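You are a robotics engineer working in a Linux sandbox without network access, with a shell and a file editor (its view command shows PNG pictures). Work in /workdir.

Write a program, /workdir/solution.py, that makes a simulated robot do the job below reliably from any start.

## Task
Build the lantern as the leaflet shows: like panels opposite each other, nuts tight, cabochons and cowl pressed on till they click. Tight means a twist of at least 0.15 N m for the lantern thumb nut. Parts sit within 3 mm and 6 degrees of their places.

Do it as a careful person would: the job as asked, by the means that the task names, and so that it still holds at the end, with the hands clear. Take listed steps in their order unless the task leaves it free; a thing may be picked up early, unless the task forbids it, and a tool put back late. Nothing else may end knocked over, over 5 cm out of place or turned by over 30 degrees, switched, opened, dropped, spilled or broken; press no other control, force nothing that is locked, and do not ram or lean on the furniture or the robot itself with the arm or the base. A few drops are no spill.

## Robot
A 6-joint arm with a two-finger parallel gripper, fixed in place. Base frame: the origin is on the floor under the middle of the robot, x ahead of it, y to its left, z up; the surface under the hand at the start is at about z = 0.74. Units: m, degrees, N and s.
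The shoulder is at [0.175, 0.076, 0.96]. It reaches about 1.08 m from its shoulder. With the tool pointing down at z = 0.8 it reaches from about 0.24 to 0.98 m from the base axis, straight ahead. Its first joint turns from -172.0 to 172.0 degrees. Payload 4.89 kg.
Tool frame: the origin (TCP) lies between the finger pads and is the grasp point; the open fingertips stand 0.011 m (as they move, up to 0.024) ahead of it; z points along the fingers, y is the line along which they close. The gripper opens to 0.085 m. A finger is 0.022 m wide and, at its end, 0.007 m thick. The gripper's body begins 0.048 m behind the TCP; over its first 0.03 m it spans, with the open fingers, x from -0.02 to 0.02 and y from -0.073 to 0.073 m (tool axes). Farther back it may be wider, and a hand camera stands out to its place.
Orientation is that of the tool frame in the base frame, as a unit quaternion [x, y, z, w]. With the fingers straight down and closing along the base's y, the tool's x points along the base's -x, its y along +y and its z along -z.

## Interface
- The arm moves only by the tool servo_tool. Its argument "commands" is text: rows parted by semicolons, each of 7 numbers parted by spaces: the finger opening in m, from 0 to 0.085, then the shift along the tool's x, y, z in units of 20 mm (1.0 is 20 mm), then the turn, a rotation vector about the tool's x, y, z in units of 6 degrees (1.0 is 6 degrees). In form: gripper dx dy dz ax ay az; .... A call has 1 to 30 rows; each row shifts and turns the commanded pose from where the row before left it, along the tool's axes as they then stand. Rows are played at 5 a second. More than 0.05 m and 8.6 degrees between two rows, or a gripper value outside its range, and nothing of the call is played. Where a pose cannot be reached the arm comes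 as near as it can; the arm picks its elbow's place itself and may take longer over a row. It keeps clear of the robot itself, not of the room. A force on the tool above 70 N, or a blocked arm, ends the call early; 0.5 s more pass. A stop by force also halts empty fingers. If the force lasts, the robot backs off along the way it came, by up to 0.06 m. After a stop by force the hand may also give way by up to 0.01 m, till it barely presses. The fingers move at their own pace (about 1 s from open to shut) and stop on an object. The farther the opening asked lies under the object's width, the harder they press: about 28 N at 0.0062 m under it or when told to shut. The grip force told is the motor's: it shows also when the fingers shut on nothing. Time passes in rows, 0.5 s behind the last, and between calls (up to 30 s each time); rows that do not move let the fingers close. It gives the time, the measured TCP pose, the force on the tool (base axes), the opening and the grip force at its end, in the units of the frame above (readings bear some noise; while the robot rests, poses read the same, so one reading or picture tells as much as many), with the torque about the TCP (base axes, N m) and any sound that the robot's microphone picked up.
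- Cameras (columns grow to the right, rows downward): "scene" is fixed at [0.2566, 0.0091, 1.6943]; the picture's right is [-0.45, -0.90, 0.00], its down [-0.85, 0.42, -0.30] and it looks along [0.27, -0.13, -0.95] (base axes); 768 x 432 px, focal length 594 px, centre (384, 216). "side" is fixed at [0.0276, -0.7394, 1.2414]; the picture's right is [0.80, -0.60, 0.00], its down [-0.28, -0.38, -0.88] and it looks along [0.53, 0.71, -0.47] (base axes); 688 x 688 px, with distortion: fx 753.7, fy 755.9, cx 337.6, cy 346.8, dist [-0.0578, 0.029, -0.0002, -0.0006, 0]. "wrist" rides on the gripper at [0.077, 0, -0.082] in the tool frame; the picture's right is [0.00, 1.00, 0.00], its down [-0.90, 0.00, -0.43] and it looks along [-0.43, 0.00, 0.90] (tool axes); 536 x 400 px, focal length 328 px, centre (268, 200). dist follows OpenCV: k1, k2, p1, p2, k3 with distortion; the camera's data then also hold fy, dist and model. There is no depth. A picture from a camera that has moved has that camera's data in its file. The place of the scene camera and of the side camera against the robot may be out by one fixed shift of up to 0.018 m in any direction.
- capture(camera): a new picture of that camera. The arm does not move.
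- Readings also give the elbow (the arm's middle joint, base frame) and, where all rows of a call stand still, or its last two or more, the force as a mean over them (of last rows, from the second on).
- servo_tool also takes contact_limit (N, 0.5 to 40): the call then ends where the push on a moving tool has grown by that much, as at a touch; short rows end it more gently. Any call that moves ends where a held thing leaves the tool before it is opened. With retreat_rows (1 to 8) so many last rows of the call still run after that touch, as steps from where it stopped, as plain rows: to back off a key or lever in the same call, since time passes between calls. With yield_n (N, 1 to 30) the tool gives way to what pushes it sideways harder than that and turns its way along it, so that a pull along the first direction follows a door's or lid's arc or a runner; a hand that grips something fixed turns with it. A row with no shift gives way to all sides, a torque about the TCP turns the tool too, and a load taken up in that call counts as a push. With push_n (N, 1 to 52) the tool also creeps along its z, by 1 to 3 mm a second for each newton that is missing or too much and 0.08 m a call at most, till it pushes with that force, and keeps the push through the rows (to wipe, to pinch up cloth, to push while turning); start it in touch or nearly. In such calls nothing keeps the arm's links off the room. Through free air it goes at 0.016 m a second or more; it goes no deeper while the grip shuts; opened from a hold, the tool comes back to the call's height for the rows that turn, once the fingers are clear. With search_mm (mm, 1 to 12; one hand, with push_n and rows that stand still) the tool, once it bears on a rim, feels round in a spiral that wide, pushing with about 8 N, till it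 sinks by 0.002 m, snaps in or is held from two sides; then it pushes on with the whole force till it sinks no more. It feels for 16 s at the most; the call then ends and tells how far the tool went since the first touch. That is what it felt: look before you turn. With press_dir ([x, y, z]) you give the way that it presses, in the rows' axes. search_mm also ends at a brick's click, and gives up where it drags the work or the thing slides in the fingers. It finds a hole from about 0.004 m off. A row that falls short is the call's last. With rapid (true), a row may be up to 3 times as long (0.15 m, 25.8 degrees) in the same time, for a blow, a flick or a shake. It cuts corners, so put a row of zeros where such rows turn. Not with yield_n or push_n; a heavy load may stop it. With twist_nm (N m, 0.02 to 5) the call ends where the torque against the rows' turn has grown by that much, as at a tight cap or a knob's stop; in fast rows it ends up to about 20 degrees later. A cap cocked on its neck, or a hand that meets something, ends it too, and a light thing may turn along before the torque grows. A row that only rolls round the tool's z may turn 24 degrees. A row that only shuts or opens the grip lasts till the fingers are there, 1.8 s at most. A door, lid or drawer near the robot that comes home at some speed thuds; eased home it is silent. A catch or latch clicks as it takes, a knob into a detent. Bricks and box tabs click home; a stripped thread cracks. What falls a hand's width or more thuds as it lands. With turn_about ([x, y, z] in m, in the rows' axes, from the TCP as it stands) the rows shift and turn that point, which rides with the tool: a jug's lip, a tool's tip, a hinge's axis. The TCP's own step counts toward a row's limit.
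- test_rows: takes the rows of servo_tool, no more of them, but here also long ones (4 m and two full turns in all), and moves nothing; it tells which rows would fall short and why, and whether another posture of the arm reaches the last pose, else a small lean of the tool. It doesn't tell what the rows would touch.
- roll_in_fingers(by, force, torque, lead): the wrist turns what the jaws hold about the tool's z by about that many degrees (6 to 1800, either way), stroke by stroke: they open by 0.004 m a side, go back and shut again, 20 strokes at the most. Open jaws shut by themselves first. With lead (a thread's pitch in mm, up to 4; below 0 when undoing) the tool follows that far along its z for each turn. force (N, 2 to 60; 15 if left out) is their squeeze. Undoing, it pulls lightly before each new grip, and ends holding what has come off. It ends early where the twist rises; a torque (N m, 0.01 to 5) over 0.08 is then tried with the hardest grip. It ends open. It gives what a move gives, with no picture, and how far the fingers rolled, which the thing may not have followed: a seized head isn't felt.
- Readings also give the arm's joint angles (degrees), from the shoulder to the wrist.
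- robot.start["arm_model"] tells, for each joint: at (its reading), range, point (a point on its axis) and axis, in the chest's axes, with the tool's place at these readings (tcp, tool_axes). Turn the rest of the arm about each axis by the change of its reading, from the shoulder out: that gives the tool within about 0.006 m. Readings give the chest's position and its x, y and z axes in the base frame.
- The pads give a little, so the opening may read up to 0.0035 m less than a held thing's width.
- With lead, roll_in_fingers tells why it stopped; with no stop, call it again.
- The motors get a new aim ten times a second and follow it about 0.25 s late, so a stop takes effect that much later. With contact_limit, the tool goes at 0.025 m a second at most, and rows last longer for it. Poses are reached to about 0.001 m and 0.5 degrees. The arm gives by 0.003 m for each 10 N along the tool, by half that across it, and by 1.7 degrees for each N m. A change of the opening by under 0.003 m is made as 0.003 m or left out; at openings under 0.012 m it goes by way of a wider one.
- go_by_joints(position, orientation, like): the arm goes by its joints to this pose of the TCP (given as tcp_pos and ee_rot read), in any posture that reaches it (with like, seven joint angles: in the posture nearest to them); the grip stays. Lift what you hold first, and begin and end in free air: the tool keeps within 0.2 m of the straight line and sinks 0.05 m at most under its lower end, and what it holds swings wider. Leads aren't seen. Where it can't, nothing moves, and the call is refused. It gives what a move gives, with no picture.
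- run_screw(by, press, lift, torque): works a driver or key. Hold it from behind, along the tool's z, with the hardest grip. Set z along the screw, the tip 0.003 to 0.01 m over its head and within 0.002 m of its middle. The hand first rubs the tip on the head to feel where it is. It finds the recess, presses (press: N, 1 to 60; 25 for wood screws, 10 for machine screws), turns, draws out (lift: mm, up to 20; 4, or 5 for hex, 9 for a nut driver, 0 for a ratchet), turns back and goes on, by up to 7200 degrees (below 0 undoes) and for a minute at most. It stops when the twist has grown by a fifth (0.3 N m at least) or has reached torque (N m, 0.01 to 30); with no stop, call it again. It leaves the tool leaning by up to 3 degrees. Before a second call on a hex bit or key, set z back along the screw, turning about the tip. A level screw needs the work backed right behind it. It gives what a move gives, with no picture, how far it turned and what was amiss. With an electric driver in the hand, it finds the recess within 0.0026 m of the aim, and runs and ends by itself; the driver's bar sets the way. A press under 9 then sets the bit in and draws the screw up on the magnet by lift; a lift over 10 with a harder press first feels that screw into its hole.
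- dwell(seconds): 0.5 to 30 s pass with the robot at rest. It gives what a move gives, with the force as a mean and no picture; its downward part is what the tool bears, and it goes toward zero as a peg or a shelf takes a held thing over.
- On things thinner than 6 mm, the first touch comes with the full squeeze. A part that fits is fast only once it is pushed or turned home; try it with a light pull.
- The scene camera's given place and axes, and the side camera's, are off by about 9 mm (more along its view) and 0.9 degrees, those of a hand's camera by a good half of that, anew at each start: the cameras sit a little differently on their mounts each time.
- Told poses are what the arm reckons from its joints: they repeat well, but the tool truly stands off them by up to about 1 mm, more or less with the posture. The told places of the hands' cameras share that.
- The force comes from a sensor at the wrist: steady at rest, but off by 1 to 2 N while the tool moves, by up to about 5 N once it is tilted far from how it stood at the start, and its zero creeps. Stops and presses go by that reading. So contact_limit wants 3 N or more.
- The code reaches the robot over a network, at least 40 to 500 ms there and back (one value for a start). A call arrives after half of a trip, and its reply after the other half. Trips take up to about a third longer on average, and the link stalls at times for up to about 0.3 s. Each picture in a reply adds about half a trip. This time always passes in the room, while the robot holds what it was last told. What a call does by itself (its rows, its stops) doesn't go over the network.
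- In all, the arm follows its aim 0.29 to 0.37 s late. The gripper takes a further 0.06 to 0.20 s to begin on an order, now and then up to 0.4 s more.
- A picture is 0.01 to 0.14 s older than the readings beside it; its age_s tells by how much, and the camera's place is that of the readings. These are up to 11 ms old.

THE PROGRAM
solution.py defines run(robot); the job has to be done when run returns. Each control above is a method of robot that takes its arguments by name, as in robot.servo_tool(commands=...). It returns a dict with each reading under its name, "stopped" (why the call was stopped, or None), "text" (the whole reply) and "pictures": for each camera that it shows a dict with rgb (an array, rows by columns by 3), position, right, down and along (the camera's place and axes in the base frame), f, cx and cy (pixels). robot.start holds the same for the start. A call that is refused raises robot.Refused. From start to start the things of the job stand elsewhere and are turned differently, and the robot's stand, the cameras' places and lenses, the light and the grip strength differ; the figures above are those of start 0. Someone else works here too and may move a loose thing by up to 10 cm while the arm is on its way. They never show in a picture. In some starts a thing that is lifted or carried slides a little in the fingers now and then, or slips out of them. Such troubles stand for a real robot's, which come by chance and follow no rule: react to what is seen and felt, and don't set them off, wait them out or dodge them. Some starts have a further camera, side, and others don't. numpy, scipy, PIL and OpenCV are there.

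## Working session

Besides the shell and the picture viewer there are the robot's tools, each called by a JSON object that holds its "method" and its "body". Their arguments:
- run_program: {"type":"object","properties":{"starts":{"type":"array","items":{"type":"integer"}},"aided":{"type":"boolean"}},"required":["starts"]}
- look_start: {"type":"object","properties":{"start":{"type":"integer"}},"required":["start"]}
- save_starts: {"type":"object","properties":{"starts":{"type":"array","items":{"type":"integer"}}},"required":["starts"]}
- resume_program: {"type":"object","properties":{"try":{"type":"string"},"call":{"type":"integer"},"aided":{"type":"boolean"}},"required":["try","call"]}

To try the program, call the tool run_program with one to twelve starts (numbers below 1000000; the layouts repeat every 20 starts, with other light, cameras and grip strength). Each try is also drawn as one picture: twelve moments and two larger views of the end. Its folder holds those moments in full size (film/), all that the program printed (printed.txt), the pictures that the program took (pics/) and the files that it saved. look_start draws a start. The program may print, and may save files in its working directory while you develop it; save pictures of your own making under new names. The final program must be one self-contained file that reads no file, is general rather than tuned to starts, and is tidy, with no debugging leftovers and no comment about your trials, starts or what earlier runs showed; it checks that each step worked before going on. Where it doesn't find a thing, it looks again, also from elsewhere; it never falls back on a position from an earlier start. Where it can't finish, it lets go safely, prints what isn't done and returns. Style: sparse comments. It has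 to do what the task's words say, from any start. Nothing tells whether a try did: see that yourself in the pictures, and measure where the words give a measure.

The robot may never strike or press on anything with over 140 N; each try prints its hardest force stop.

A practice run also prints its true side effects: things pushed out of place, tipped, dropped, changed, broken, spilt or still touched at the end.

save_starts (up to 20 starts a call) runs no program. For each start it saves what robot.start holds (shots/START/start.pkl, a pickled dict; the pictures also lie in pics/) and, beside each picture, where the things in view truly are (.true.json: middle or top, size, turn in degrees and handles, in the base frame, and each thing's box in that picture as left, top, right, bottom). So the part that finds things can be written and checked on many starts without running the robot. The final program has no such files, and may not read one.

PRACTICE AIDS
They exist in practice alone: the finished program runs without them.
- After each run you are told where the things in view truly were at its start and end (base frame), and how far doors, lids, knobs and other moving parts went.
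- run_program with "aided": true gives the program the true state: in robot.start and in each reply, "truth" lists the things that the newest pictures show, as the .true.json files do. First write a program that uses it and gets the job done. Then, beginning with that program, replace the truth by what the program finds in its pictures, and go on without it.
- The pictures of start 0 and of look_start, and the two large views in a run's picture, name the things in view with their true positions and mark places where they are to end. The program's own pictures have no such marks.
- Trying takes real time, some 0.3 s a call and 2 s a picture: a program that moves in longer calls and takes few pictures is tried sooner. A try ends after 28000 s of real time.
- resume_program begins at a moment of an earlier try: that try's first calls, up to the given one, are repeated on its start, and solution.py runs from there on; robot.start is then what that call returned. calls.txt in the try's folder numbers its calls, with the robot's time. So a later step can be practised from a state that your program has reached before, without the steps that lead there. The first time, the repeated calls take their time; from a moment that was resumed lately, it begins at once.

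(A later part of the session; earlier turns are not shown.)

{"method": "run_program", "body": {"starts": [0,2,15]}}

```text
start 0: the program ran to its end; ended at 1402 s after 389 calls; force stops 0; side effects: tl stone2 is still touched; picture: runs/011_start0/film.png
truly, at the start (base frame, m): lantern base middle [0.491, -0.146, 0.796], turned -90.0 degrees; grooved post middle [0.556, 0.196, 0.788], turned -90.0 degrees; grooved post middle [0.556, 0.142, 0.788], turned -90.0 degrees; grooved post middle [0.556, 0.088, 0.788], turned -90.0 degrees; grooved post middle [0.556, 0.034, 0.788], turned -90.0 degrees; brass lantern panel middle [0.406, 0.172, 0.785], turned -90.0 degrees; brass lantern panel middle [0.476, 0.058, 0.785], turned -90.0 degrees; copper lantern panel middle [0.406, 0.058, 0.785], turned -90.0 degrees; copper lantern panel middle [0.476, 0.172, 0.785], turned -90.0 degrees; candle cup middle [0.492, -0.438, 0.754], turned -90.0 degrees; tea light middle [0.554, -0.412, 0.762], turned 173.0 degrees; lantern roof middle [0.538, -0.312, 0.765], turned -90.0 degrees; lantern thumb nut middle [0.5, -0.03, 0.747], turned 95.0 degrees; resin cabochon middle [0.392, -0.307, 0.762], turned 124.0 degrees; lantern thumb nut middle [0.428, -0.318, 0.761], turned -90.0 degrees; resin cabochon middle [0.362, -0.362, 0.762], turned -90.0 degrees
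truly, at the end (base frame, m): lantern base middle [0.491, -0.145, 0.796], turned -90.0 degrees; grooved post middle [0.535, -0.191, 0.794], turned -89.0 degrees; grooved post middle [0.445, -0.19, 0.794], turned -90.0 degrees; grooved post middle [0.446, -0.1, 0.794], turned -90.0 degrees; grooved post middle [0.536, -0.101, 0.794], turned -91.0 degrees; brass lantern panel middle [0.446, -0.146, 0.795], turned -90.0 degrees; brass lantern panel middle [0.535, -0.145, 0.795], turned -90.0 degrees; copper lantern panel middle [0.491, -0.1, 0.795], turned 0.0 degrees; copper lantern panel middle [0.491, -0.191, 0.795], turned 0.0 degrees; candle cup middle [0.491, -0.145, 0.776], turned -90.0 degrees; tea light middle [0.491, -0.146, 0.786], turned 172.0 degrees; lantern roof middle [0.491, -0.145, 0.849], turned -90.0 degrees; lantern thumb nut middle [0.536, -0.101, 0.847], turned 65.0 degrees; resin cabochon middle [0.535, -0.145, 0.848], turned 124.0 degrees; lantern thumb nut middle [0.446, -0.1, 0.847], turned -124.0 degrees; resin cabochon middle [0.535, -0.146, 0.883], turned -90.0 degrees
Trying again: the arm did not get there
Trying again: the arm did not get there
Trying again: the arm did not get there
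Trying again: the arm did not get there
Not done: ['cabochon', 'cabochon', 'cabochon', 'cabochon', 'cowl']

start 2: the program ran to its end; ended at 1462 s after 349 calls; force stops 0; side effects: tl nut3 is still touched; picture: runs/011_start2/film.png
truly, at the start (base frame, m): lantern base middle [0.548, -0.101, 0.796], turned 177.0 degrees; grooved post middle [0.606, 0.196, 0.788], turned -90.0 degrees; grooved post middle [0.606, 0.142, 0.788], turned -90.0 degrees; grooved post middle [0.606, 0.088, 0.788], turned -90.0 degrees; grooved post middle [0.606, 0.034, 0.788], turned -90.0 degrees; brass lantern panel middle [0.456, 0.172, 0.785], turned -90.0 degrees; brass lantern panel middle [0.526, 0.058, 0.785], turned -90.0 degrees; copper lantern panel middle [0.456, 0.058, 0.785], turned -90.0 degrees; copper lantern panel middle [0.526, 0.172, 0.785], turned -90.0 degrees; candle cup middle [0.542, -0.438, 0.754], turned -90.0 degrees; tea light middle [0.612, -0.464, 0.762], turned -25.0 degrees; lantern roof middle [0.588, -0.312, 0.765], turned -90.0 degrees; lantern thumb nut middle [0.473, -0.206, 0.747], turned 40.0 degrees; resin cabochon middle [0.412, -0.315, 0.762], turned -90.0 degrees; lantern thumb nut middle [0.478, -0.318, 0.761], turned -90.0 degrees; resin cabochon middle [0.412, -0.362, 0.762], turned -90.0 degrees
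truly, at the end (base frame, m): lantern base middle [0.548, -0.101, 0.796], turned 177.0 degrees; grooved post middle [0.595, -0.058, 0.794], turned -93.0 degrees; grooved post middle [0.591, -0.148, 0.794], turned -93.0 degrees; grooved post middle [0.5, -0.144, 0.794], turned -92.0 degrees; grooved post middle [0.505, -0.054, 0.794], turned -92.0 degrees; brass lantern panel middle [0.546, -0.146, 0.795], turned -3.0 degrees; brass lantern panel middle [0.55, -0.056, 0.795], turned -3.0 degrees; copper lantern panel middle [0.503, -0.099, 0.795], turned -93.0 degrees; copper lantern panel middle [0.593, -0.104, 0.795], turned -93.0 degrees; candle cup middle [0.548, -0.101, 0.776], turned -93.0 degrees; tea light middle [0.548, -0.101, 0.786], turned -28.0 degrees; lantern roof middle [0.548, -0.101, 0.849], turned -93.0 degrees; lantern thumb nut middle [0.505, -0.054, 0.847], turned 159.0 degrees; resin cabochon middle [0.412, -0.315, 0.762], turned -90.0 degrees; lantern thumb nut middle [0.509, -0.05, 0.861], turned 75.0 degrees; resin cabochon middle [0.412, -0.362, 0.762], turned -90.0 degrees
Trying again: the thumb nut did not come tight
Trying again: the thumb nut did not come tight
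Trying again: the thumb nut did not come tight
Trying again: the arm did not get there
Not done: ['nut', 'nut', 'nut', 'nut', 'cabochon', 'cabochon', 'cabochon', 'cabochon', 'cowl']

start 15: the program ran to its end; ended at 1071 s after 340 calls; force stops 0; side effects: none; picture: runs/011_start15/film.png
truly, at the start (base frame, m): lantern base middle [0.567, -0.223, 0.796], turned 1.0 degrees; grooved post middle [0.606, 0.096, 0.788], turned -90.0 degrees; grooved post middle [0.606, 0.042, 0.788], turned -90.0 degrees; grooved post middle [0.606, -0.012, 0.788], turned -90.0 degrees; grooved post middle [0.606, -0.066, 0.788], turned -90.0 degrees; brass lantern panel middle [0.456, 0.072, 0.785], turned -90.0 degrees; brass lantern panel middle [0.526, -0.042, 0.785], turned -90.0 degrees; copper lantern panel middle [0.456, -0.042, 0.785], turned -90.0 degrees; copper lantern panel middle [0.526, 0.072, 0.785], turned -90.0 degrees; candle cup middle [0.543, -0.525, 0.754], turned -87.0 degrees; tea light middle [0.624, -0.494, 0.762], turned 145.0 degrees; lantern roof middle [0.583, -0.397, 0.765], turned -87.0 degrees; lantern thumb nut middle [0.486, -0.111, 0.75], turned 74.0 degrees; resin cabochon middle [0.407, -0.409, 0.762], turned -87.0 degrees; lantern thumb nut middle [0.473, -0.408, 0.761], turned -87.0 degrees; resin cabochon middle [0.433, -0.455, 0.762], turned 168.0 degrees
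truly, at the end (base frame, m): lantern base middle [0.567, -0.223, 0.796], turned 1.0 degrees; grooved post middle [0.613, -0.267, 0.794], turned -91.0 degrees; grooved post middle [0.523, -0.269, 0.794], turned -89.0 degrees; grooved post middle [0.521, -0.179, 0.794], turned -88.0 degrees; grooved post middle [0.611, -0.177, 0.794], turned -89.0 degrees; brass lantern panel middle [0.522, -0.223, 0.795], turned -89.0 degrees; brass lantern panel middle [0.612, -0.222, 0.795], turned -89.0 degrees; copper lantern panel middle [0.566, -0.177, 0.795], turned -179.0 degrees; copper lantern panel middle [0.568, -0.267, 0.795], turned -179.0 degrees; candle cup middle [0.567, -0.223, 0.776], turned -86.0 degrees; tea light middle [0.566, -0.222, 0.786], turned 146.0 degrees; lantern roof middle [0.566, -0.222, 0.849], turned -89.0 degrees; lantern thumb nut middle [0.486, -0.111, 0.75], turned 75.0 degrees; resin cabochon middle [0.407, -0.409, 0.762], turned -87.0 degrees; lantern thumb nut middle [0.611, -0.177, 0.847], turned -117.0 degrees; resin cabochon middle [0.433, -0.455, 0.762], turned 168.0 degrees
Trying again: there is no room to take the thumb nut
Trying again: there is no room to take the thumb nut
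Trying again: there is no room to take the thumb nut
Trying again: there is no room to take the thumb nut
Not done: ['nut', 'cabochon', 'cabochon', 'cabochon', 'cabochon', 'cowl']
```

```bash
cd /workdir; ls; ls w w/src; wc -l w/src/*; cat w/build.sh; cat w/src/a_shapes.py
```

```text
pics
runs
shots
solution.py
start0
w
w:
a.png
b.png
build.sh
col.py
dev.py
dump.py
g1.py
geo.py
m0.png
m1.png
m2.png
m3.png
mm.py
mont.py
mount0.pkl
mounts.pkl
par0.pkl
src
t1.py
t2.py
t3.py
t4.py
t5.py
t6.py
t7.py
xlib.py

w/src:
a_shapes.py
b_vision.py
c_find.py
d_arm.py
e_job.py
z_dev.py
  202 w/src/a_shapes.py
  242 w/src/b_vision.py
  188 w/src/c_find.py
  121 w/src/d_arm.py
  575 w/src/e_job.py
    6 w/src/z_dev.py
 1334 total
#!/bin/bash
cd /workdir/w; cat src/*.py > ../solution.py; cd ..; python -c "import solution" && wc -l solution.py; rm -rf __pycache__
"""Builds the lantern kit, guided by the wrist camera and the wrist force.

Lengths are in mm, angles in degrees and forces in N, except at the robot's interface.
"""
from collections import namedtuple
from functools import cache

import cv2
import numpy as np
from scipy.optimize import least_squares
from scipy.spatial import ConvexHull
from scipy.spatial.transform import Rotation

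UP = np.array([0.0, 0.0, 1.0])
CORNERS = np.array([(1, 1), (-1, 1), (-1, -1), (1, -1)], float)
SIDES = np.array([(1, 0), (0, 1), (-1, 0), (0, -1)], float)


def turn(axis, angle):
    return Rotation.from_euler(axis, angle, degrees=True).as_matrix()


def twist(vector):
    return Rotation.from_rotvec(vector, degrees=True).as_matrix()


def heading(rot):
    return np.degrees(np.arctan2(rot[1, 0], rot[0, 0]))


def wrap(angle, period=360):
    return (angle + period / 2) % period - period / 2


def norm(v):
    return np.linalg.norm(v, axis=-1)


# ---------------------------------------------------------------- shapes

def edge(a, b, left, right):
    """Rows of point, tangent and the normals of the two faces that meet there."""
    n = max(1, round(norm(b - a) / 2))
    points = a + (b - a) * (np.arange(n)[:, None] + 0.5) / n
    return np.hstack([points, np.tile([*(b - a) / norm(b - a), *left, *right], (n, 1))])


def ring(radius, z, at=(0, 0), n=32):
    a = (np.arange(n) + 0.5) * 2 * np.pi / n
    return np.column_stack([at[0] + radius * np.cos(a), at[1] + radius * np.sin(a), np.full(n, z)])


def mark(loop, facing=UP):
    """The outline of a hole or a pocket in a face."""
    return np.vstack([edge(a, b, facing, facing) for a, b in zip(loop, np.roll(loop, 1, 0))])


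def moved_edges(edges, pose):
    return np.hstack([pose.world(edges[:, :3]), (edges[:, 3:].reshape(-1, 3) @ pose.rot.T).reshape(-1, 9)])


class Solid:
    """A convex solid."""

    def __init__(self, corners):
        self.corners = np.array(corners, float)
        hull = ConvexHull(self.corners)
        normals = hull.equations[:, :3]
        self.planes = np.unique(hull.equations.round(5), axis=0)
        self.edges = np.vstack([
            edge(*self.corners[np.delete(hull.simplices[i], k)], normals[i], normals[j])
            for i, row in enumerate(hull.neighbors) for k, j in enumerate(row)
            if j > i and normals[i] @ normals[j] < 0.9999])
        self.middle = self.corners.mean(0)
        self.reach = norm(self.corners - self.middle).max()

    def moved(self, pose):
        return Solid(pose.world(self.corners))

    def distance(self, points):
        return (points @ self.planes[:, :3].T + self.planes[:, 3]).max(1)

    def hides(self, points, eye, grow):
        ray = eye - points
        hidden = norm(np.cross(ray, self.middle - points)) < (self.reach + grow) * norm(ray)
        height = points[hidden] @ self.planes[:, :3].T + self.planes[:, 3] - grow
        slope = ray[hidden] @ self.planes[:, :3].T + 1e-9
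        t = -height / slope
        hidden[hidden] = np.where(slope < 0, t, 0).max(1).clip(0) < np.where(slope > 0, t, 1).min(1)
        return hidden


def block(x, y, z):
    return Solid([(a, b, c) for a in x for b in y for c in z])


def box(half_x, half_y, z0, z1):
    return block((-half_x, half_x), (-half_y, half_y), (z0, z1))


def lathe(*profile, at=(0, 0), n=32):
    return Solid(np.vstack([ring(r, z, at, n) for r, z in profile]))


class Shape:
    def __init__(self, colour, solids, marks=()):
        self.colour = colour
        self.solids, self.marks = solids, list(marks)
        self.edges = np.vstack([s.edges for s in solids] + self.marks)
        self.corners = np.vstack([s.corners for s in solids])
        self.skin = self.edges[np.unique(self.edges[:, :3] // 2.5, axis=0, return_index=True)[1], :3]
        self.middle = (self.corners.min(0) + self.corners.max(0)) / 2
        self.reach = norm(self.corners - self.middle).max()
        main = solids[0]
        picks = main.edges[np.linspace(0, len(main.edges) - 1, 60).astype(int), :3]
        self.inside = main.middle + (picks - main.middle) * np.resize([0.8, 0.55, 0.7], 60)[:, None]


def dome(radius, height, z, start):
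    angles = np.radians(np.arange(start, 86, 21))
    return lathe(*zip(radius * np.cos(angles), z + height * np.sin(angles)), n=24)


ROD_PITCH, RING_PITCH = 45, 44
PLATE, TRAY, SOCKET = 14, 14, 10
SHAPES = {
    'base': Shape('brass', [box(62.1, 62.1, -PLATE, -0.6), lathe((13, -0.6), (13, 21.9))]
                  + [lathe((2.9, -0.6), (2.9, 98.9), at=c * ROD_PITCH, n=12) for c in CORNERS],
                  [mark(ring(5, 21.9, n=16))] + [mark(ring(13.3, -0.6, c * ROD_PITCH, 4)) for c in CORNERS]),
    'cup': Shape('copper', [lathe((21.9, 10), (21.9, 19.6)), lathe((4.8, 0), (4.8, 10), n=12)], [mark(ring(20, 19.6))]),
    'light': Shape('white', [lathe((18.8, 0), (18.8, 15.6))]),
    'post': Shape('black', [box(8, 8, 0, 88)]),
    'panel': Shape('metal', [box(39.5, 0.6, 0, 83)]),
    'roof': Shape('copper', [box(58, 58, 0, 2), lathe((20.6, 2), (20.6, 22.7))],
                  [mark(ring(17, 22.7))] + [mark(ring(3.6, 2, c * ROD_PITCH, 12)) for c in CORNERS]),
    'nut': Shape('brass', [lathe((12, 5), (12, 14)), lathe((6, 0), (6, 5), n=20)],
                 [mark(ring(3.2, 14, n=12)), mark(ring(3.2, 0, n=12), -UP)]),
    'cabochon': Shape('blue', [dome(7.1, 3.7, 11.3, 0), lathe((8, 0), (8, 11.2), n=24)]),
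    'cowl': Shape('brass', [lathe((24, 7), (24, 13.4), (3, 25.5)), lathe((16.8, 0), (16.8, 7)), dome(7, 7, 31.7, -84)]),
}


class Thing:
    """A shape at a pose."""

    def __init__(self, kind, pos, rot=None, shape=None):
        self.kind = kind
        self.shape = shape or SHAPES[kind]
        self.pos = np.array(pos, float)
        self.rot = np.eye(3) if rot is None else rot
        self.metal = None

    def at(self, pos, rot=None):
        return Thing(self.kind, pos, self.rot if rot is None else rot, self.shape)

    def carried_by(self, pos, rot):
        return self.at(pos + rot @ self.pos, rot @ self.rot)

    def seen_from(self, pos, rot):
        return self.at((self.pos - pos) @ rot, rot.T @ self.rot)

    def world(self, points):
        return points @ self.rot.T + self.pos

    def local(self, points):
        return (points - self.pos) @ self.rot

    @property
    def middle(self):
        return self.world(self.shape.middle)

    @property
    def tilt(self):
        return np.degrees(np.arccos(np.clip(self.rot[2, 2], -1, 1)))

    @property
    def bottom(self):
        return self.world(self.shape.corners)[:, 2].min()

    @property
    def top(self):
        return self.world(self.shape.corners)[:, 2].max()

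    def hides(self, points, eye, grow):
        points, eye = self.local(points), self.local(eye)
        return np.any([s.hides(points, eye, grow) for s in self.shape.solids], axis=0)

    def distance(self, points):
        return np.min([s.distance(self.local(points)) for s in self.shape.solids], axis=0)

    def outline(self, eye):
        """Points and tangents of the edges that show from eye."""
        e = self.shape.edges
        sight = self.local(eye) - e[:, :3]
        left, right = (sight * e[:, 6:9]).sum(1) > 0, (sight * e[:, 9:]).sum(1) > 0
        bend = (e[:, 6:9] * e[:, 9:]).sum(1)
        e = e[(left != right) | (left & ((bend < 0.6) | (bend > 0.99995)))]
        points, tangents = self.world(e[:, :3]), e[:, 3:6] @ self.rot.T
        shown = ~self.hides(points, eye, -0.2)
        return points[shown], tangents[shown]
```

```bash
cd /workdir; cat w/src/b_vision.py
```

```text
# ---------------------------------------------------------------- the hand

CAMERA_AT = np.array([77.0, 0.0, -82.0])
CAMERA_ALONG = np.array([-0.43, 0.0, 0.903])
DOWN = np.diag([-1.0, 1.0, -1.0])


def tip_reach(opening):
    """How far the fingertips stand ahead of the TCP; they swing on a parallelogram."""
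    return np.sqrt(57.5 ** 2 - (opening / 2 - 5.5) ** 2) - 33


def tool(yaw, tilt=0):
    """The tool's axes; a tilt over 0 raises the camera's side."""
    return turn('z', yaw) @ DOWN @ turn('y', tilt)


def finger_corners(inner, outer):
    tip, y = tip_reach(inner), outer / 2
    parts = [(11, [(inner / 2, tip), (y + 7.5, tip), (y + 7.5, tip - 46), (inner / 2, tip - 46)]),
             (9, [(y + 6, tip - 13), (y + 9, tip - 15), (y + 14, tip - 38), (y + 6, tip - 46)]),
             (19, [(y + 4, tip - 48), (y + 20, tip - 40), (y + 27, tip - 46), (73, -48), (73, -80), (y + 4, -80)])]
    return [np.array([(x, side * y, z) for x in (-half, half) for y, z in outline])
            for half, outline in parts for side in (1, -1)]


@cache
def fingers(opening):
    return Shape('black', [Solid(c) for c in finger_corners(opening, opening)])


@cache
def swept_hand(inner, outer):
    """The room that the hand takes up as it comes in along its z and closes from outer to inner."""
    solids = [Solid(np.vstack([c, c - 60 * UP])) for c in finger_corners(inner, outer)]
    return Shape('black', solids + [box(20, 73, -110, -48), lathe((62, -330), (62, -120), (40, -72), n=12),
                                    block((30, 100), (-32, 32), (-130, -62))])


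def clearance(hand, things):
    gaps = [50]
    for thing in things:
        if norm(thing.middle - hand.middle) < thing.shape.reach + hand.shape.reach:
            gaps.append(hand.distance(thing.world(thing.shape.skin)).min())
            gaps.append(thing.distance(hand.world(hand.shape.corners)).min())
    return min(gaps)


# ---------------------------------------------------------------- pictures

def colour_classes(rgb):
    r, g, b = np.moveaxis(cv2.GaussianBlur(rgb, (0, 0), 0.7) + 6, 2, 0)
    red, blue, light = np.log(r / g), np.log(b / g), np.maximum(np.maximum(r, g), b)
    dark = light < 42
    copper = ~dark & ((red > 0.34 - 0.11 * blue) | ((r > 235) & (red > 0.12) & (red > -0.8 * blue)))
    brass = ~dark & ~copper & (((red > 0.05) & ((blue < -1.25) | (g - b > 62))) | ((r > 238) & (blue < -0.12)))
    green = (red < -0.1) & (blue < 0.05) & (light > 20)
    classes = dict(copper=copper, brass=brass, metal=brass | copper, green=green, black=dark & ~green,
                   white=(light > 70) & (red > -0.09) & (red < 0.16) & (abs(blue) < 0.22),
                   blue=(blue > 0.2) & (red < -0.1) & (b > 28),
                   wood=~dark & ~copper & ~brass & (red > 0.08) & (blue < -0.2))
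    return {name: mask.astype(np.uint8) for name, mask in classes.items()}


def sample(image, uv, how=cv2.INTER_LINEAR):
    uv = np.asarray(uv, np.float32)
    if not uv.size:
        return np.zeros(uv.shape[:-1] + image.shape[2:], image.dtype)
    flat = uv.reshape(-1, uv.shape[-2], 2)
    return cv2.remap(image, flat, None, how).reshape(uv.shape[:-1] + image.shape[2:])


class View:
    """A wrist picture. mount corrects the camera's told place (mm) and axes (degrees)."""

    def __init__(self, picture, mount, hand):
        self.mount, self.hand = mount, hand
        self.told_eye = 1000 * np.array(picture['position'])
        self.told_axes = Rotation.from_matrix(np.array([picture[k] for k in ('right', 'down', 'along')]).T).as_matrix()
        self.focal = picture['f']
        self.centre = np.array([picture['cx'], picture['cy']]) - 0.5
        rgb = np.asarray(picture['rgb'], np.float32)
        self.size = np.array(rgb.shape[1::-1])
        self.colours = colour_classes(rgb)
        self.tone = 16 * np.sqrt(cv2.GaussianBlur(rgb, (0, 0), 0.6) + 12)
        gx, gy = (cv2.Sobel(self.tone, -1, *order, scale=1 / 8) for order in ((1, 0), (0, 1)))
        xx, yy, xy = (cv2.GaussianBlur(p.sum(2), (0, 0), 0.6) for p in (gx * gx, gy * gy, gx * gy))
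        self.grain = np.dstack([xx - yy, 2 * xy]) / (xx + yy + 30)[..., None]

    def camera(self, mount=None):
        mount = self.mount if mount is None else mount
        return self.told_eye + self.told_axes @ mount[:3], self.told_axes @ twist(mount[3:])

    def project(self, points, mount=None):
        eye, axes = self.camera(mount)
        q = (points - eye) @ axes
        return self.centre + self.focal * q[..., :2] / q[..., 2:].clip(1)

    def shows(self, points, others=()):
        uv, eye = self.project(points), self.camera()[0]
        shown = ((uv > 3) & (uv < self.size - 4)).all(1)
        for other in (self.hand, *others):
            ray = eye - points[shown]
            if (norm(np.cross(ray, other.middle - points[shown])) < other.shape.reach * norm(ray)).any():
                shown[shown] = ~other.hides(points[shown], eye, 0.4)
        return shown

    def edges_of(self, thing, others=()):
        """The thing's visible edge points, with their pixels and their normals in the picture."""
        points, tangents = thing.outline(self.camera()[0])
        uv = self.project(points)
        keep = np.unique((uv // 2.5) @ [1, 4096], return_index=True)[1]
        keep = keep[self.shows(points[keep], others)]
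        points, uv = points[keep], uv[keep]
        along = self.project(points + 0.1 * tangents[keep]) - uv
        return points, uv, along[:, ::-1] * [1, -1] / (norm(along)[:, None] + 1e-9)

    def agreement(self, uv, normals):
        """How well the picture's edges at uv run across the normals, from -1 to 1."""
        nx, ny = normals.T
        return (sample(self.grain, uv) * np.column_stack([nx * nx - ny * ny, 2 * nx * ny])).sum(-1)

    def nearest_edges(self, uv, normals, reach):
        steps = np.arange(-reach - 1, reach + 1.01, 0.25)
        line = uv[:, None] + steps[:, None] * normals[:, None]
        along = normals[:, None, ::-1] * [1, -1]
        profile = sum(sample(self.tone, line + k * along, cv2.INTER_CUBIC) for k in (-1, 0, 1)) / 3
        rise, steps = norm(profile[:, 6:] - profile[:, :-6]), steps[4:-4]
        peak = (rise[:, 1:-1] >= rise[:, :-2]) & (rise[:, 1:-1] > rise[:, 2:])
        merit = peak * rise[:, 1:-1] * np.exp(-0.5 * (steps / reach) ** 2)
        best = merit.argmax(1)
        return uv + steps[best, None] * normals, merit.max(1) > 5


# ---------------------------------------------------------------- fitting

def refine(thing, views, others, slack, reaches=(2.5, 1.5, 1.2), mount=None):
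    """Lays the thing's edges on the pictures' edges.

    slack is how far the pose may be out: shifts along and turns about the base frame's axes, 0 for fixed.
    If the cameras' mount is given, it is fitted too, in place.
    """
    slack = np.concatenate([slack, np.zeros(6) if mount is None else [8, 8, 8, 1, 1, 1]])
    free, x = slack > 0, np.zeros(12)
    first_mount = views[0].mount.copy()

    def posed(x):
        rot = twist(x[3:6])
        return thing.at(thing.middle + x[:3] + rot @ (thing.pos - thing.middle), rot @ thing.rot)

    def misses(values):
        y = np.zeros(12)
        y[free] = values
        now = posed(y)
        return np.concatenate([((view.project(now.world(points), first_mount + y[6:]) - found) * normals).sum(1)
                               for view, points, found, normals in matches])

    for reach in reaches:
        now, matches = posed(x), []
        for view in views:
            points, uv, normals = view.edges_of(now, others)
            if len(points):
                found, good = view.nearest_edges(uv, normals, reach)
                matches.append((view, now.local(points[good]), found[good], normals[good]))
        if sum(len(m[1]) for m in matches) < 12:
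            break
        values = x[free]
        slopes = np.column_stack([misses(values + 0.01 * e) for e in np.eye(len(values))])
        miss = misses(values)
        slopes, step = (slopes - miss[:, None]) / 0.01, np.zeros(len(values))
        for _ in range(6):
            weighted = slopes.T / (1 + ((miss + slopes @ step) / (0.3 * reach)) ** 2)
            step = -np.linalg.solve(weighted @ slopes + np.diag(2 / slack[free] ** 2),
                                    weighted @ miss + 2 * values / slack[free] ** 2)
        x[free] = values + step
        if mount is not None:
            mount[:] = first_mount + x[6:]
    return posed(x)


def scan(thing, views, others, shifts):
    """Scores the thing at each of the shifts: its edges' agreement, its share of the right colour, the points used."""
    edges, colour, count, inside_count = np.zeros(len(shifts)), np.zeros(len(shifts)), 0, 0
    for view in views:
        points, _, normals = view.edges_of(thing, others)
        stride = 1 + len(points) * len(shifts) // 150000
        if len(points):
            edges += stride * view.agreement(view.project(points[::stride] + shifts[:, None]), normals[::stride]).sum(1)
            count += len(points)
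        inside = thing.world(thing.shape.inside)
        inside = inside[view.shows(inside, others)]
        if len(inside):
            colour += sample(view.colours[thing.shape.colour], view.project(inside + shifts[:, None]),
                             cv2.INTER_NEAREST).sum(1)
            inside_count += len(inside)
    return edges / (count + 10), colour / (inside_count + 1), count


def merit(edges, colour):
    return edges * np.minimum(1, 0.2 + 1.1 * colour)


def score(thing, views, others):
    edges, colour, _ = scan(thing, views, others, np.zeros((1, 3)))
    return merit(edges, colour)[0]


def grid(reach, step):
    a = np.arange(-round(reach / step), round(reach / step) + 1) * step
    shifts = np.stack(np.meshgrid(a, a, [0.0]), -1).reshape(-1, 3)
    return shifts[norm(shifts) <= reach + 1e-6]


def best_of(guesses, views, others, shifts, keep=1):
    """The best few of the guesses, each at its best shift."""
    ranked = []
    for guess in guesses:
        merits = merit(*scan(guess, views, others, shifts)[:2])
        ranked.append((merits.max(), guess.at(guess.pos + shifts[merits.argmax()])))
    return [thing for _, thing in sorted(ranked, key=lambda r: -r[0])[:keep]]


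def calibrate(base, views):
    """Fits the camera's mount to views of the base from several sides. Returns the base's pose."""
    mount, marks, sightings = views[0].mount, base.shape.corners[::5], []
    for view in views:
        if view.shows(base.world(marks)).mean() > 0.7:
            guess = best_of([base.at(base.pos, turn('z', a) @ base.rot) for a in (-1.5, 0, 1.5)], [view], [], grid(36, 1.5))[0]
            seen = refine(guess, [view], [], [3, 3, 10, 1, 1, 1], (8, 6, 4, 2.5, 1.5))
            if score(seen, [view], []) > 0.3:
                sightings.append((view, view.project(seen.world(marks))))

    def misses(x):
        points = base.at(base.pos + x[:3], turn('z', x[3]) @ base.rot).world(marks)
        return np.concatenate([(v.project(points, x[4:]) - uv).ravel() for v, uv in sightings] + [x[4:7] / 2, x[7:] * 4])

    x = least_squares(misses, np.r_[0, 0, 0, 0, mount], loss='soft_l1').x
    mount[:] = x[4:]
    base = base.at(base.pos + x[:3], turn('z', x[3]) @ base.rot)
    return refine(base, views, [], [2, 2, 2, 0, 0, 1], (2.5, 1.5, 1.2, 1.2, 1.2), mount)
```

```bash
cd /workdir; cat w/src/c_find.py; cat w/src/d_arm.py; cat w/src/z_dev.py
```

```text
# ---------------------------------------------------------------- finding things

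CELL = 2.0
FIELD = np.stack(np.meshgrid(np.arange(160, 1000, CELL), np.arange(-860, 560, CELL), indexing='ij'), -1)

# Per kind: the height and the radius at which its colour shows best, and the tilts at which it can come to rest.
LOOKS = {'base': (0, 55, ()), 'roof': (2, 50, ()), 'cowl': (15, 22, (125,)), 'cup': (10, 19, (30, 90, 180)),
         'light': (14, 16, (90,)), 'nut': (11, 10, (42, 90, 180)), 'cabochon': (11, 6, (90, 135, 180)),
         'post': (70, 8, ()), 'panel': (35, 24, ())}


def coverage(views, colour, z, covered=()):
    """A map of the level z: the share of the views that show the colour at each cell."""
    points = np.dstack([FIELD, np.full(FIELD.shape[:2], z)])
    hits, seen = np.zeros((2, *FIELD.shape[:2]), np.float32)
    for view in views:
        free = np.ones(view.size[::-1], np.uint8)
        for thing in (view.hand, *covered):
            for solid in thing.shape.solids:
                uv = view.project(thing.world(solid.corners)).clip(-5000, 5000)
                cv2.fillConvexPoly(free, cv2.convexHull(uv.round().astype(np.int32)), 0)
        free, uv = cv2.erode(free, np.ones((5, 5), np.uint8)), view.project(points)
        hits += sample(view.colours[colour] * free, uv, cv2.INTER_NEAREST)
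        seen += sample(free, uv, cv2.INTER_NEAREST)
    return hits / (seen + 0.2)


def disc(radius):
    a = np.arange(-int(radius / CELL), int(radius / CELL) + 1) * CELL
    return (np.hypot(*np.meshgrid(a, a)) <= radius).astype(np.uint8)


def spots(cover, radius, most):
    """The places where the map holds a patch of about that radius, best first."""
    inner, outer = (cv2.filter2D(cover, -1, disc(r) / disc(r).sum()) for r in (radius, 1.6 * radius + 4))
    response = inner - outer
    places = []
    while len(places) < most and response.max() > 0.07:
        places.append(FIELD[np.unravel_index(response.argmax(), response.shape)])
        response[norm(FIELD - places[-1]) < 1.3 * radius + 3] = 0
    return places


def outlines(mask, opening):
    mask = cv2.morphologyEx(mask.astype(np.uint8), cv2.MORPH_OPEN, disc(opening))
    contours = cv2.findContours(mask, cv2.RETR_EXTERNAL, cv2.CHAIN_APPROX_SIMPLE)[0]
    return [FIELD[c[:, 0, 1], c[:, 0, 0]].astype(np.float32) for c in sorted(contours, key=cv2.contourArea, reverse=True)]


def find_trays(views, table, covered):
    trays = []
    for outline in outlines(coverage(views, 'wood', table + TRAY, covered) > 0.55, 4):
        middle, size, angle = cv2.minAreaRect(outline)
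        if 150 < min(size) and max(size) < 340 and cv2.contourArea(outline) > 0.45 * size[0] * size[1]:
            shape = Shape('wood', [box(size[0] / 2 + 1, size[1] / 2 + 1, -TRAY, 0)])
            trays.append(Thing('tray', [*middle, table + TRAY], turn('z', angle), shape))
    return trays


def find_leaflet(views, table):
    """The leaflet, as a wedge that leans back from the near edge of its white."""
    for outline in outlines(coverage(views, 'white', table) > 0.5, 4)[:1]:
        hull = cv2.approxPolyDP(cv2.convexHull(outline), 4, True)[:, 0].astype(float)
        feet = [(a, b) for a, b in zip(hull, np.roll(hull, 1, 0)) if abs(b[1] - a[1]) > 200]
        if feet:
            a, b = sorted(min(feet, key=lambda f: f[0][0] + f[1][0]), key=lambda p: p[1])
            half = max(215, norm(b - a) / 2)
            wedge = Solid([(x, y, z) for y in (-half, half) for x, z in ((0, 0), (190, 0), (148, 260))])
            yaw = np.degrees(np.arctan2(a[0] - b[0], b[1] - a[1]))
            return [Thing('leaflet', [*(a + b) / 2, table], turn('z', yaw), Shape('white', [wedge]))]
    return []


def resting(kind, xy, rot, level):
    thing = Thing(kind, [0, 0, 0], rot)
    return thing.at([*(xy - thing.middle[:2]), level - thing.bottom])


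class Bench:
    """What is known of the table and of the things on it."""

    def __init__(self):
        self.table = 740.0
        self.base = None
        self.fitted = []
        self.loose = []
        self.trays = []
        self.scenery = []
        self.elbow_room = None

    def lantern(self):
        return [self.base] + [part.carried_by(self.base.pos, self.base.rot) for part in self.fitted] if self.base else []

    def whole(self):
        """The lantern as it stands now, as one thing."""
        solids = [s.moved(part) for part in self.fitted for s in part.shape.solids]
        marks = [moved_edges(m, part) for part in self.fitted for m in part.shape.marks]
        return Thing('base', self.base.pos, self.base.rot,
                     Shape('brass', self.base.shape.solids + solids, self.base.shape.marks + marks))

    def others(self, than=None):
        return [t for t in self.lantern() + self.loose + self.trays if t is not than]

    def level(self, xy):
        """The height of what a thing at xy would stand on."""
        tops = [(t, t.pos[2] + 2 * (t.kind == 'roof')) for t in self.others()
                if t.kind in ('tray', 'base', 'roof') and t.tilt < 5]
        return max([z for t, z in tops if t.distance(np.array([[*xy, z - 1]]))[0] < 0] + [self.table])

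    def guesses(self, kind, xy, anyhow):
        level = self.level(xy)
        sunk = SOCKET * (kind in ('cup', 'post', 'panel') and level > self.table + 5)
        yaws = {'roof': range(0, 90, 4), 'post': range(0, 90, 10)}.get(kind, [0])
        if kind == 'panel':
            rack = min(self.trays + [self.base], key=lambda t: norm(t.pos[:2] - xy))
            yaws = heading(rack.rot) + np.array([0, 90])
        upright = [resting(kind, xy, turn('z', a), level - sunk) for a in yaws]
        return upright + [resting(kind, xy, turn('z', a) @ turn('y', tilt), level) for tilt in LOOKS[kind][2] * anyhow
                          for a in range(0, 1 if tilt == 180 else 360, 30)]

    def settle(self, thing, views, others, reaches=(2.5, 1.5, 1.2)):
        """Refines a pose in the ways in which such a thing is free to lie."""
        slack = np.array([2, 2, 0.5, 0, 0, 3.0 * (thing.kind in ('base', 'roof', 'post', 'panel'))])
        if thing.kind == 'panel':
            slack[3:5] = 0.2 + 3 * abs(thing.rot[:2, 0])
        elif 8 < thing.tilt < 172:
            slack[2:] = 2, 6, 6, 10
        return refine(thing, views, others, slack, reaches)

    def identify(self, kind, xy, views, others, reach):
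        """The pose of a thing of that kind near xy that best explains the views, and its score."""
        views = [v for v in views if v.shows(np.array([[*xy, self.table + 20]]))[0]]
        if not views:
            return None, 0
        rough = best_of(self.guesses(kind, xy, True), views, others, grid(reach, max(1, reach / 7)), 4)
        fine = [self.settle(t, views, others, (4, 2.5, 1.5, 1.2)) for t in rough]
        scores = [score(t, views, others) + 0.03 * (t.tilt < 5) for t in fine]
        return fine[np.argmax(scores)], max(scores)

    def find_base(self, views):
        best, best_score = None, 0.25
        for xy in spots(coverage(views, 'brass', self.table + PLATE), LOOKS['base'][1], 3):
            guesses = [Thing('base', [*xy, self.table + PLATE], turn('z', a)) for a in range(0, 90, 4)]
            guess = best_of(guesses, views, [], grid(12, 2))[0]
            base = refine(guess, views, [], [4, 4, 8, 0, 0, 3], (6, 4, 2.5, 1.5))
            if score(base, views, []) > best_score:
                best, best_score = base, score(base, views, [])
        return best

    def slots(self, views, most):
        """Where panels seem to stand on the trays. They are too thin to be found by their colour."""
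        places, merits = [], []
        steps = np.stack(np.meshgrid(np.arange(-108, 109, 4), np.arange(-130, 131, 1.5), [0]), -1).reshape(-1, 3)
        for tray in self.trays:
            for guess in self.guesses('panel', tray.pos[:2], False):
                shifts = steps @ guess.rot.T
                merits.extend(merit(*scan(guess, views, [tray], shifts)[:2]))
                places.extend(guess.pos[:2] + shifts[:, :2])
        places, merits, best = np.array(places), np.array(merits), []
        while len(best) < most and merits.any():
            best.append(places[merits.argmax()])
            merits[norm(places - best[-1]) < 35] = 0
        return best

    def find(self, kind, views, wanted):
        """Up to wanted things of that kind, apart from the ones known already."""
        height, radius, _ = LOOKS[kind]
        if kind == 'panel':
            places = self.slots(views, wanted + 4)
        else:
            colour = SHAPES[kind].colour
            covered = [t for t in self.others() + self.scenery
                       if t.kind not in ('tray', 'base', 'roof') or t.shape.colour == colour]
            cover = [coverage(views, colour, self.table + z + height, covered) for z in (0, TRAY)]
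            places = spots(np.maximum(*cover), radius, 2 * wanted + 3)
            for roof in (t for t in self.lantern() if t.kind == 'roof'):
                on_top = [t for t in self.lantern() if t.top > roof.pos[2] + 8 and t.kind not in ('base', 'roof')]
                cover = coverage(views, colour, roof.pos[2] + height, on_top) * (norm(FIELD - roof.pos[:2]) < 75)
                places += spots(cover, radius, 3)
        found = [self.identify(kind, xy, views, self.others(), max(7, radius / 4)) for xy in places]
        things = []
        for thing, good in sorted(found, key=lambda f: -f[1]):
            known = things + [t for t in self.others() if t.kind == kind]
            if good > 0.2 and all(norm(thing.middle - t.middle) > max(12, radius) for t in known):
                things.append(thing); thing.good=good
        return things


# ---------------------------------------------------------------- the arm

class Setback(Exception):
    """A step did not work; it can be tried again."""


class Arm:
    """Moves the tool in the base frame, keeping track of the pose that it was last told."""

    def __init__(self, robot):
        self.robot = robot
        self.reading = robot.start
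        self.mount = np.zeros(6)
        self.opening = min(85, self.width)
        self.heard = ''
        self.aim, self.aim_rot = self.pos, self.rot

    @property
    def pos(self):
        return 1000 * np.array(self.reading['tcp_pos'])

    @property
    def rot(self):
        return Rotation.from_quat(self.reading['ee_rot']).as_matrix()

    @property
    def width(self):
        return 1000 * self.reading['width']

    def play(self, rows, **options):
        """Plays rows of a shift and a turn, in the tool's axes. Returns why they were stopped, if they were."""
        for first in range(0, len(rows), 30):
            text = ';'.join(' '.join(f'{x:.5f}' for x in (self.opening / 1000, *row[:3] / 20, *row[3:] / 6))
                            for row in rows[first:first + 30])
            self.reading = self.robot.servo_tool(commands=text, **options)
            self.heard += str(self.reading.get('heard') or '')
            if self.reading['stopped']:
                return self.reading['stopped']
        return None

    def follow(self, legs, rot=None, still=1, **options):
        """Goes through legs of a place and a row length; the turn to rot is spread over the longest leg."""
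        starts = [self.aim] + [np.asarray(pos, float) for pos, _ in legs]
        longest = np.argmax(norm(np.diff(starts, axis=0)))
        rows, now = [], self.aim_rot
        for i, (pos, step) in enumerate(legs):
            shift, spin = pos - starts[i], np.zeros(3)
            if i == longest and rot is not None:
                spin = Rotation.from_matrix(now.T @ rot).as_rotvec(degrees=True)
            n = int(np.ceil(max(norm(shift) / step, norm(spin) / 8.4, 1) - 1e-6))
            for _ in range(n):
                rows.append(np.r_[shift @ now, spin] / n)
                now = now @ twist(spin / n)
        stopped = self.play(rows + [np.zeros(6)] * still, **options)
        if stopped and 'push_n' not in options and 'force' in stopped:
            way = (starts[-1] - starts[0]) / (norm(starts[-1] - starts[0]) + 1e-9)
            self.aim = starts[0] + way * (way @ (self.pos - starts[0]))
            if norm(self.aim - self.pos) > 3 or rot is not None:
                self.take_up()
        elif stopped or 'push_n' in options:
            self.take_up()
        else:
            self.aim, self.aim_rot = starts[-1], now
            if not options:
                self.aim = self.aim + 0.5 * (self.pos - self.aim)
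                self.aim_rot = now @ twist(0.5 * Rotation.from_matrix(now.T @ self.rot).as_rotvec(degrees=True))
        return stopped

    def take_up(self):
        self.aim, self.aim_rot = self.pos, self.rot

    def move(self, pos, rot=None, step=45):
        """A move through free air. Its last row is short, which makes it end true."""
        pos = np.asarray(pos, float)
        way = pos - self.aim
        legs = [(pos - 2 * way / norm(way), step), (pos, step)] if norm(way) > 10 else [(pos, step)]
        stopped = self.follow(legs, rot)
        if stopped or norm(self.pos - pos) > 5:
            raise Setback(stopped or 'the arm did not get there')

    def swing(self, pos, rot):
        """Like move, but wide turns are made upright and never through the end of the last joint's range."""
        (yaw, tilt), (new_yaw, new_tilt) = tool_angles(self.aim_rot), tool_angles(rot)
        if abs(new_yaw - yaw) > 20 and abs(tilt) > 25:
            self.move(self.aim, tool(yaw))
        if abs(new_yaw - yaw) > 170:
            self.move((self.aim + pos) / 2, tool((yaw + new_yaw) / 2))
        if abs(new_yaw - yaw) > 20 and abs(new_tilt) > 25:
            self.move(pos, tool(new_yaw))
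        self.move(pos, rot)

    def set_opening(self, opening):
        self.opening = float(np.clip(opening, 0, 85))
        self.play([np.zeros(6)] * 2)

    def look(self):
        picture = self.robot.capture(camera='wrist')['pictures']['wrist']
        log('look', round(self.width, 1))
        return View(picture, self.mount, Thing('hand', self.pos, self.rot, fingers(round(self.width))))


def tool_angles(rot):
    return np.degrees([np.arctan2(-rot[0, 1], rot[1, 1]), np.arctan2(rot[2, 0], -rot[2, 2])])


def wrist_fits(pos, rot, things):
    """Whether the arm reaches a tool pose with its wrist's links clear of the things."""
    centre = pos - 242 * rot[:, 2]
    out = centre[:2] - [60, 0]
    bearing = np.arctan2(out[1], out[0]) - np.arcsin(134 / max(140, norm(out)))
    side = np.array([-np.sin(bearing), np.cos(bearing), 0])
    back = np.cross(side, rot[:, 2])
    if norm(back) < 0.35:
        return False
    back /= norm(back)
    links = centre + np.array([(0, 0), (100, 0), (100, -65), (100, -130)]) @ [back, side]
    roll = np.degrees(np.arctan2(back @ rot[:, 1], back @ rot[:, 0]))
    return (abs(roll) < 160 and abs(tool_angles(rot)[0] + np.degrees(-bearing)) < 180
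            and 200 < norm(links[-1] - [60, 0, 960]) < 790 and all(t.distance(links).min() > 62 for t in things))




def log(*a):
    np.set_printoptions(suppress=True, linewidth=200)
    with open('log.txt', 'a') as f:
        print(*[np.round(x, 2) if isinstance(x, (np.ndarray, np.floating, float)) else x for x in a], file=f)
```

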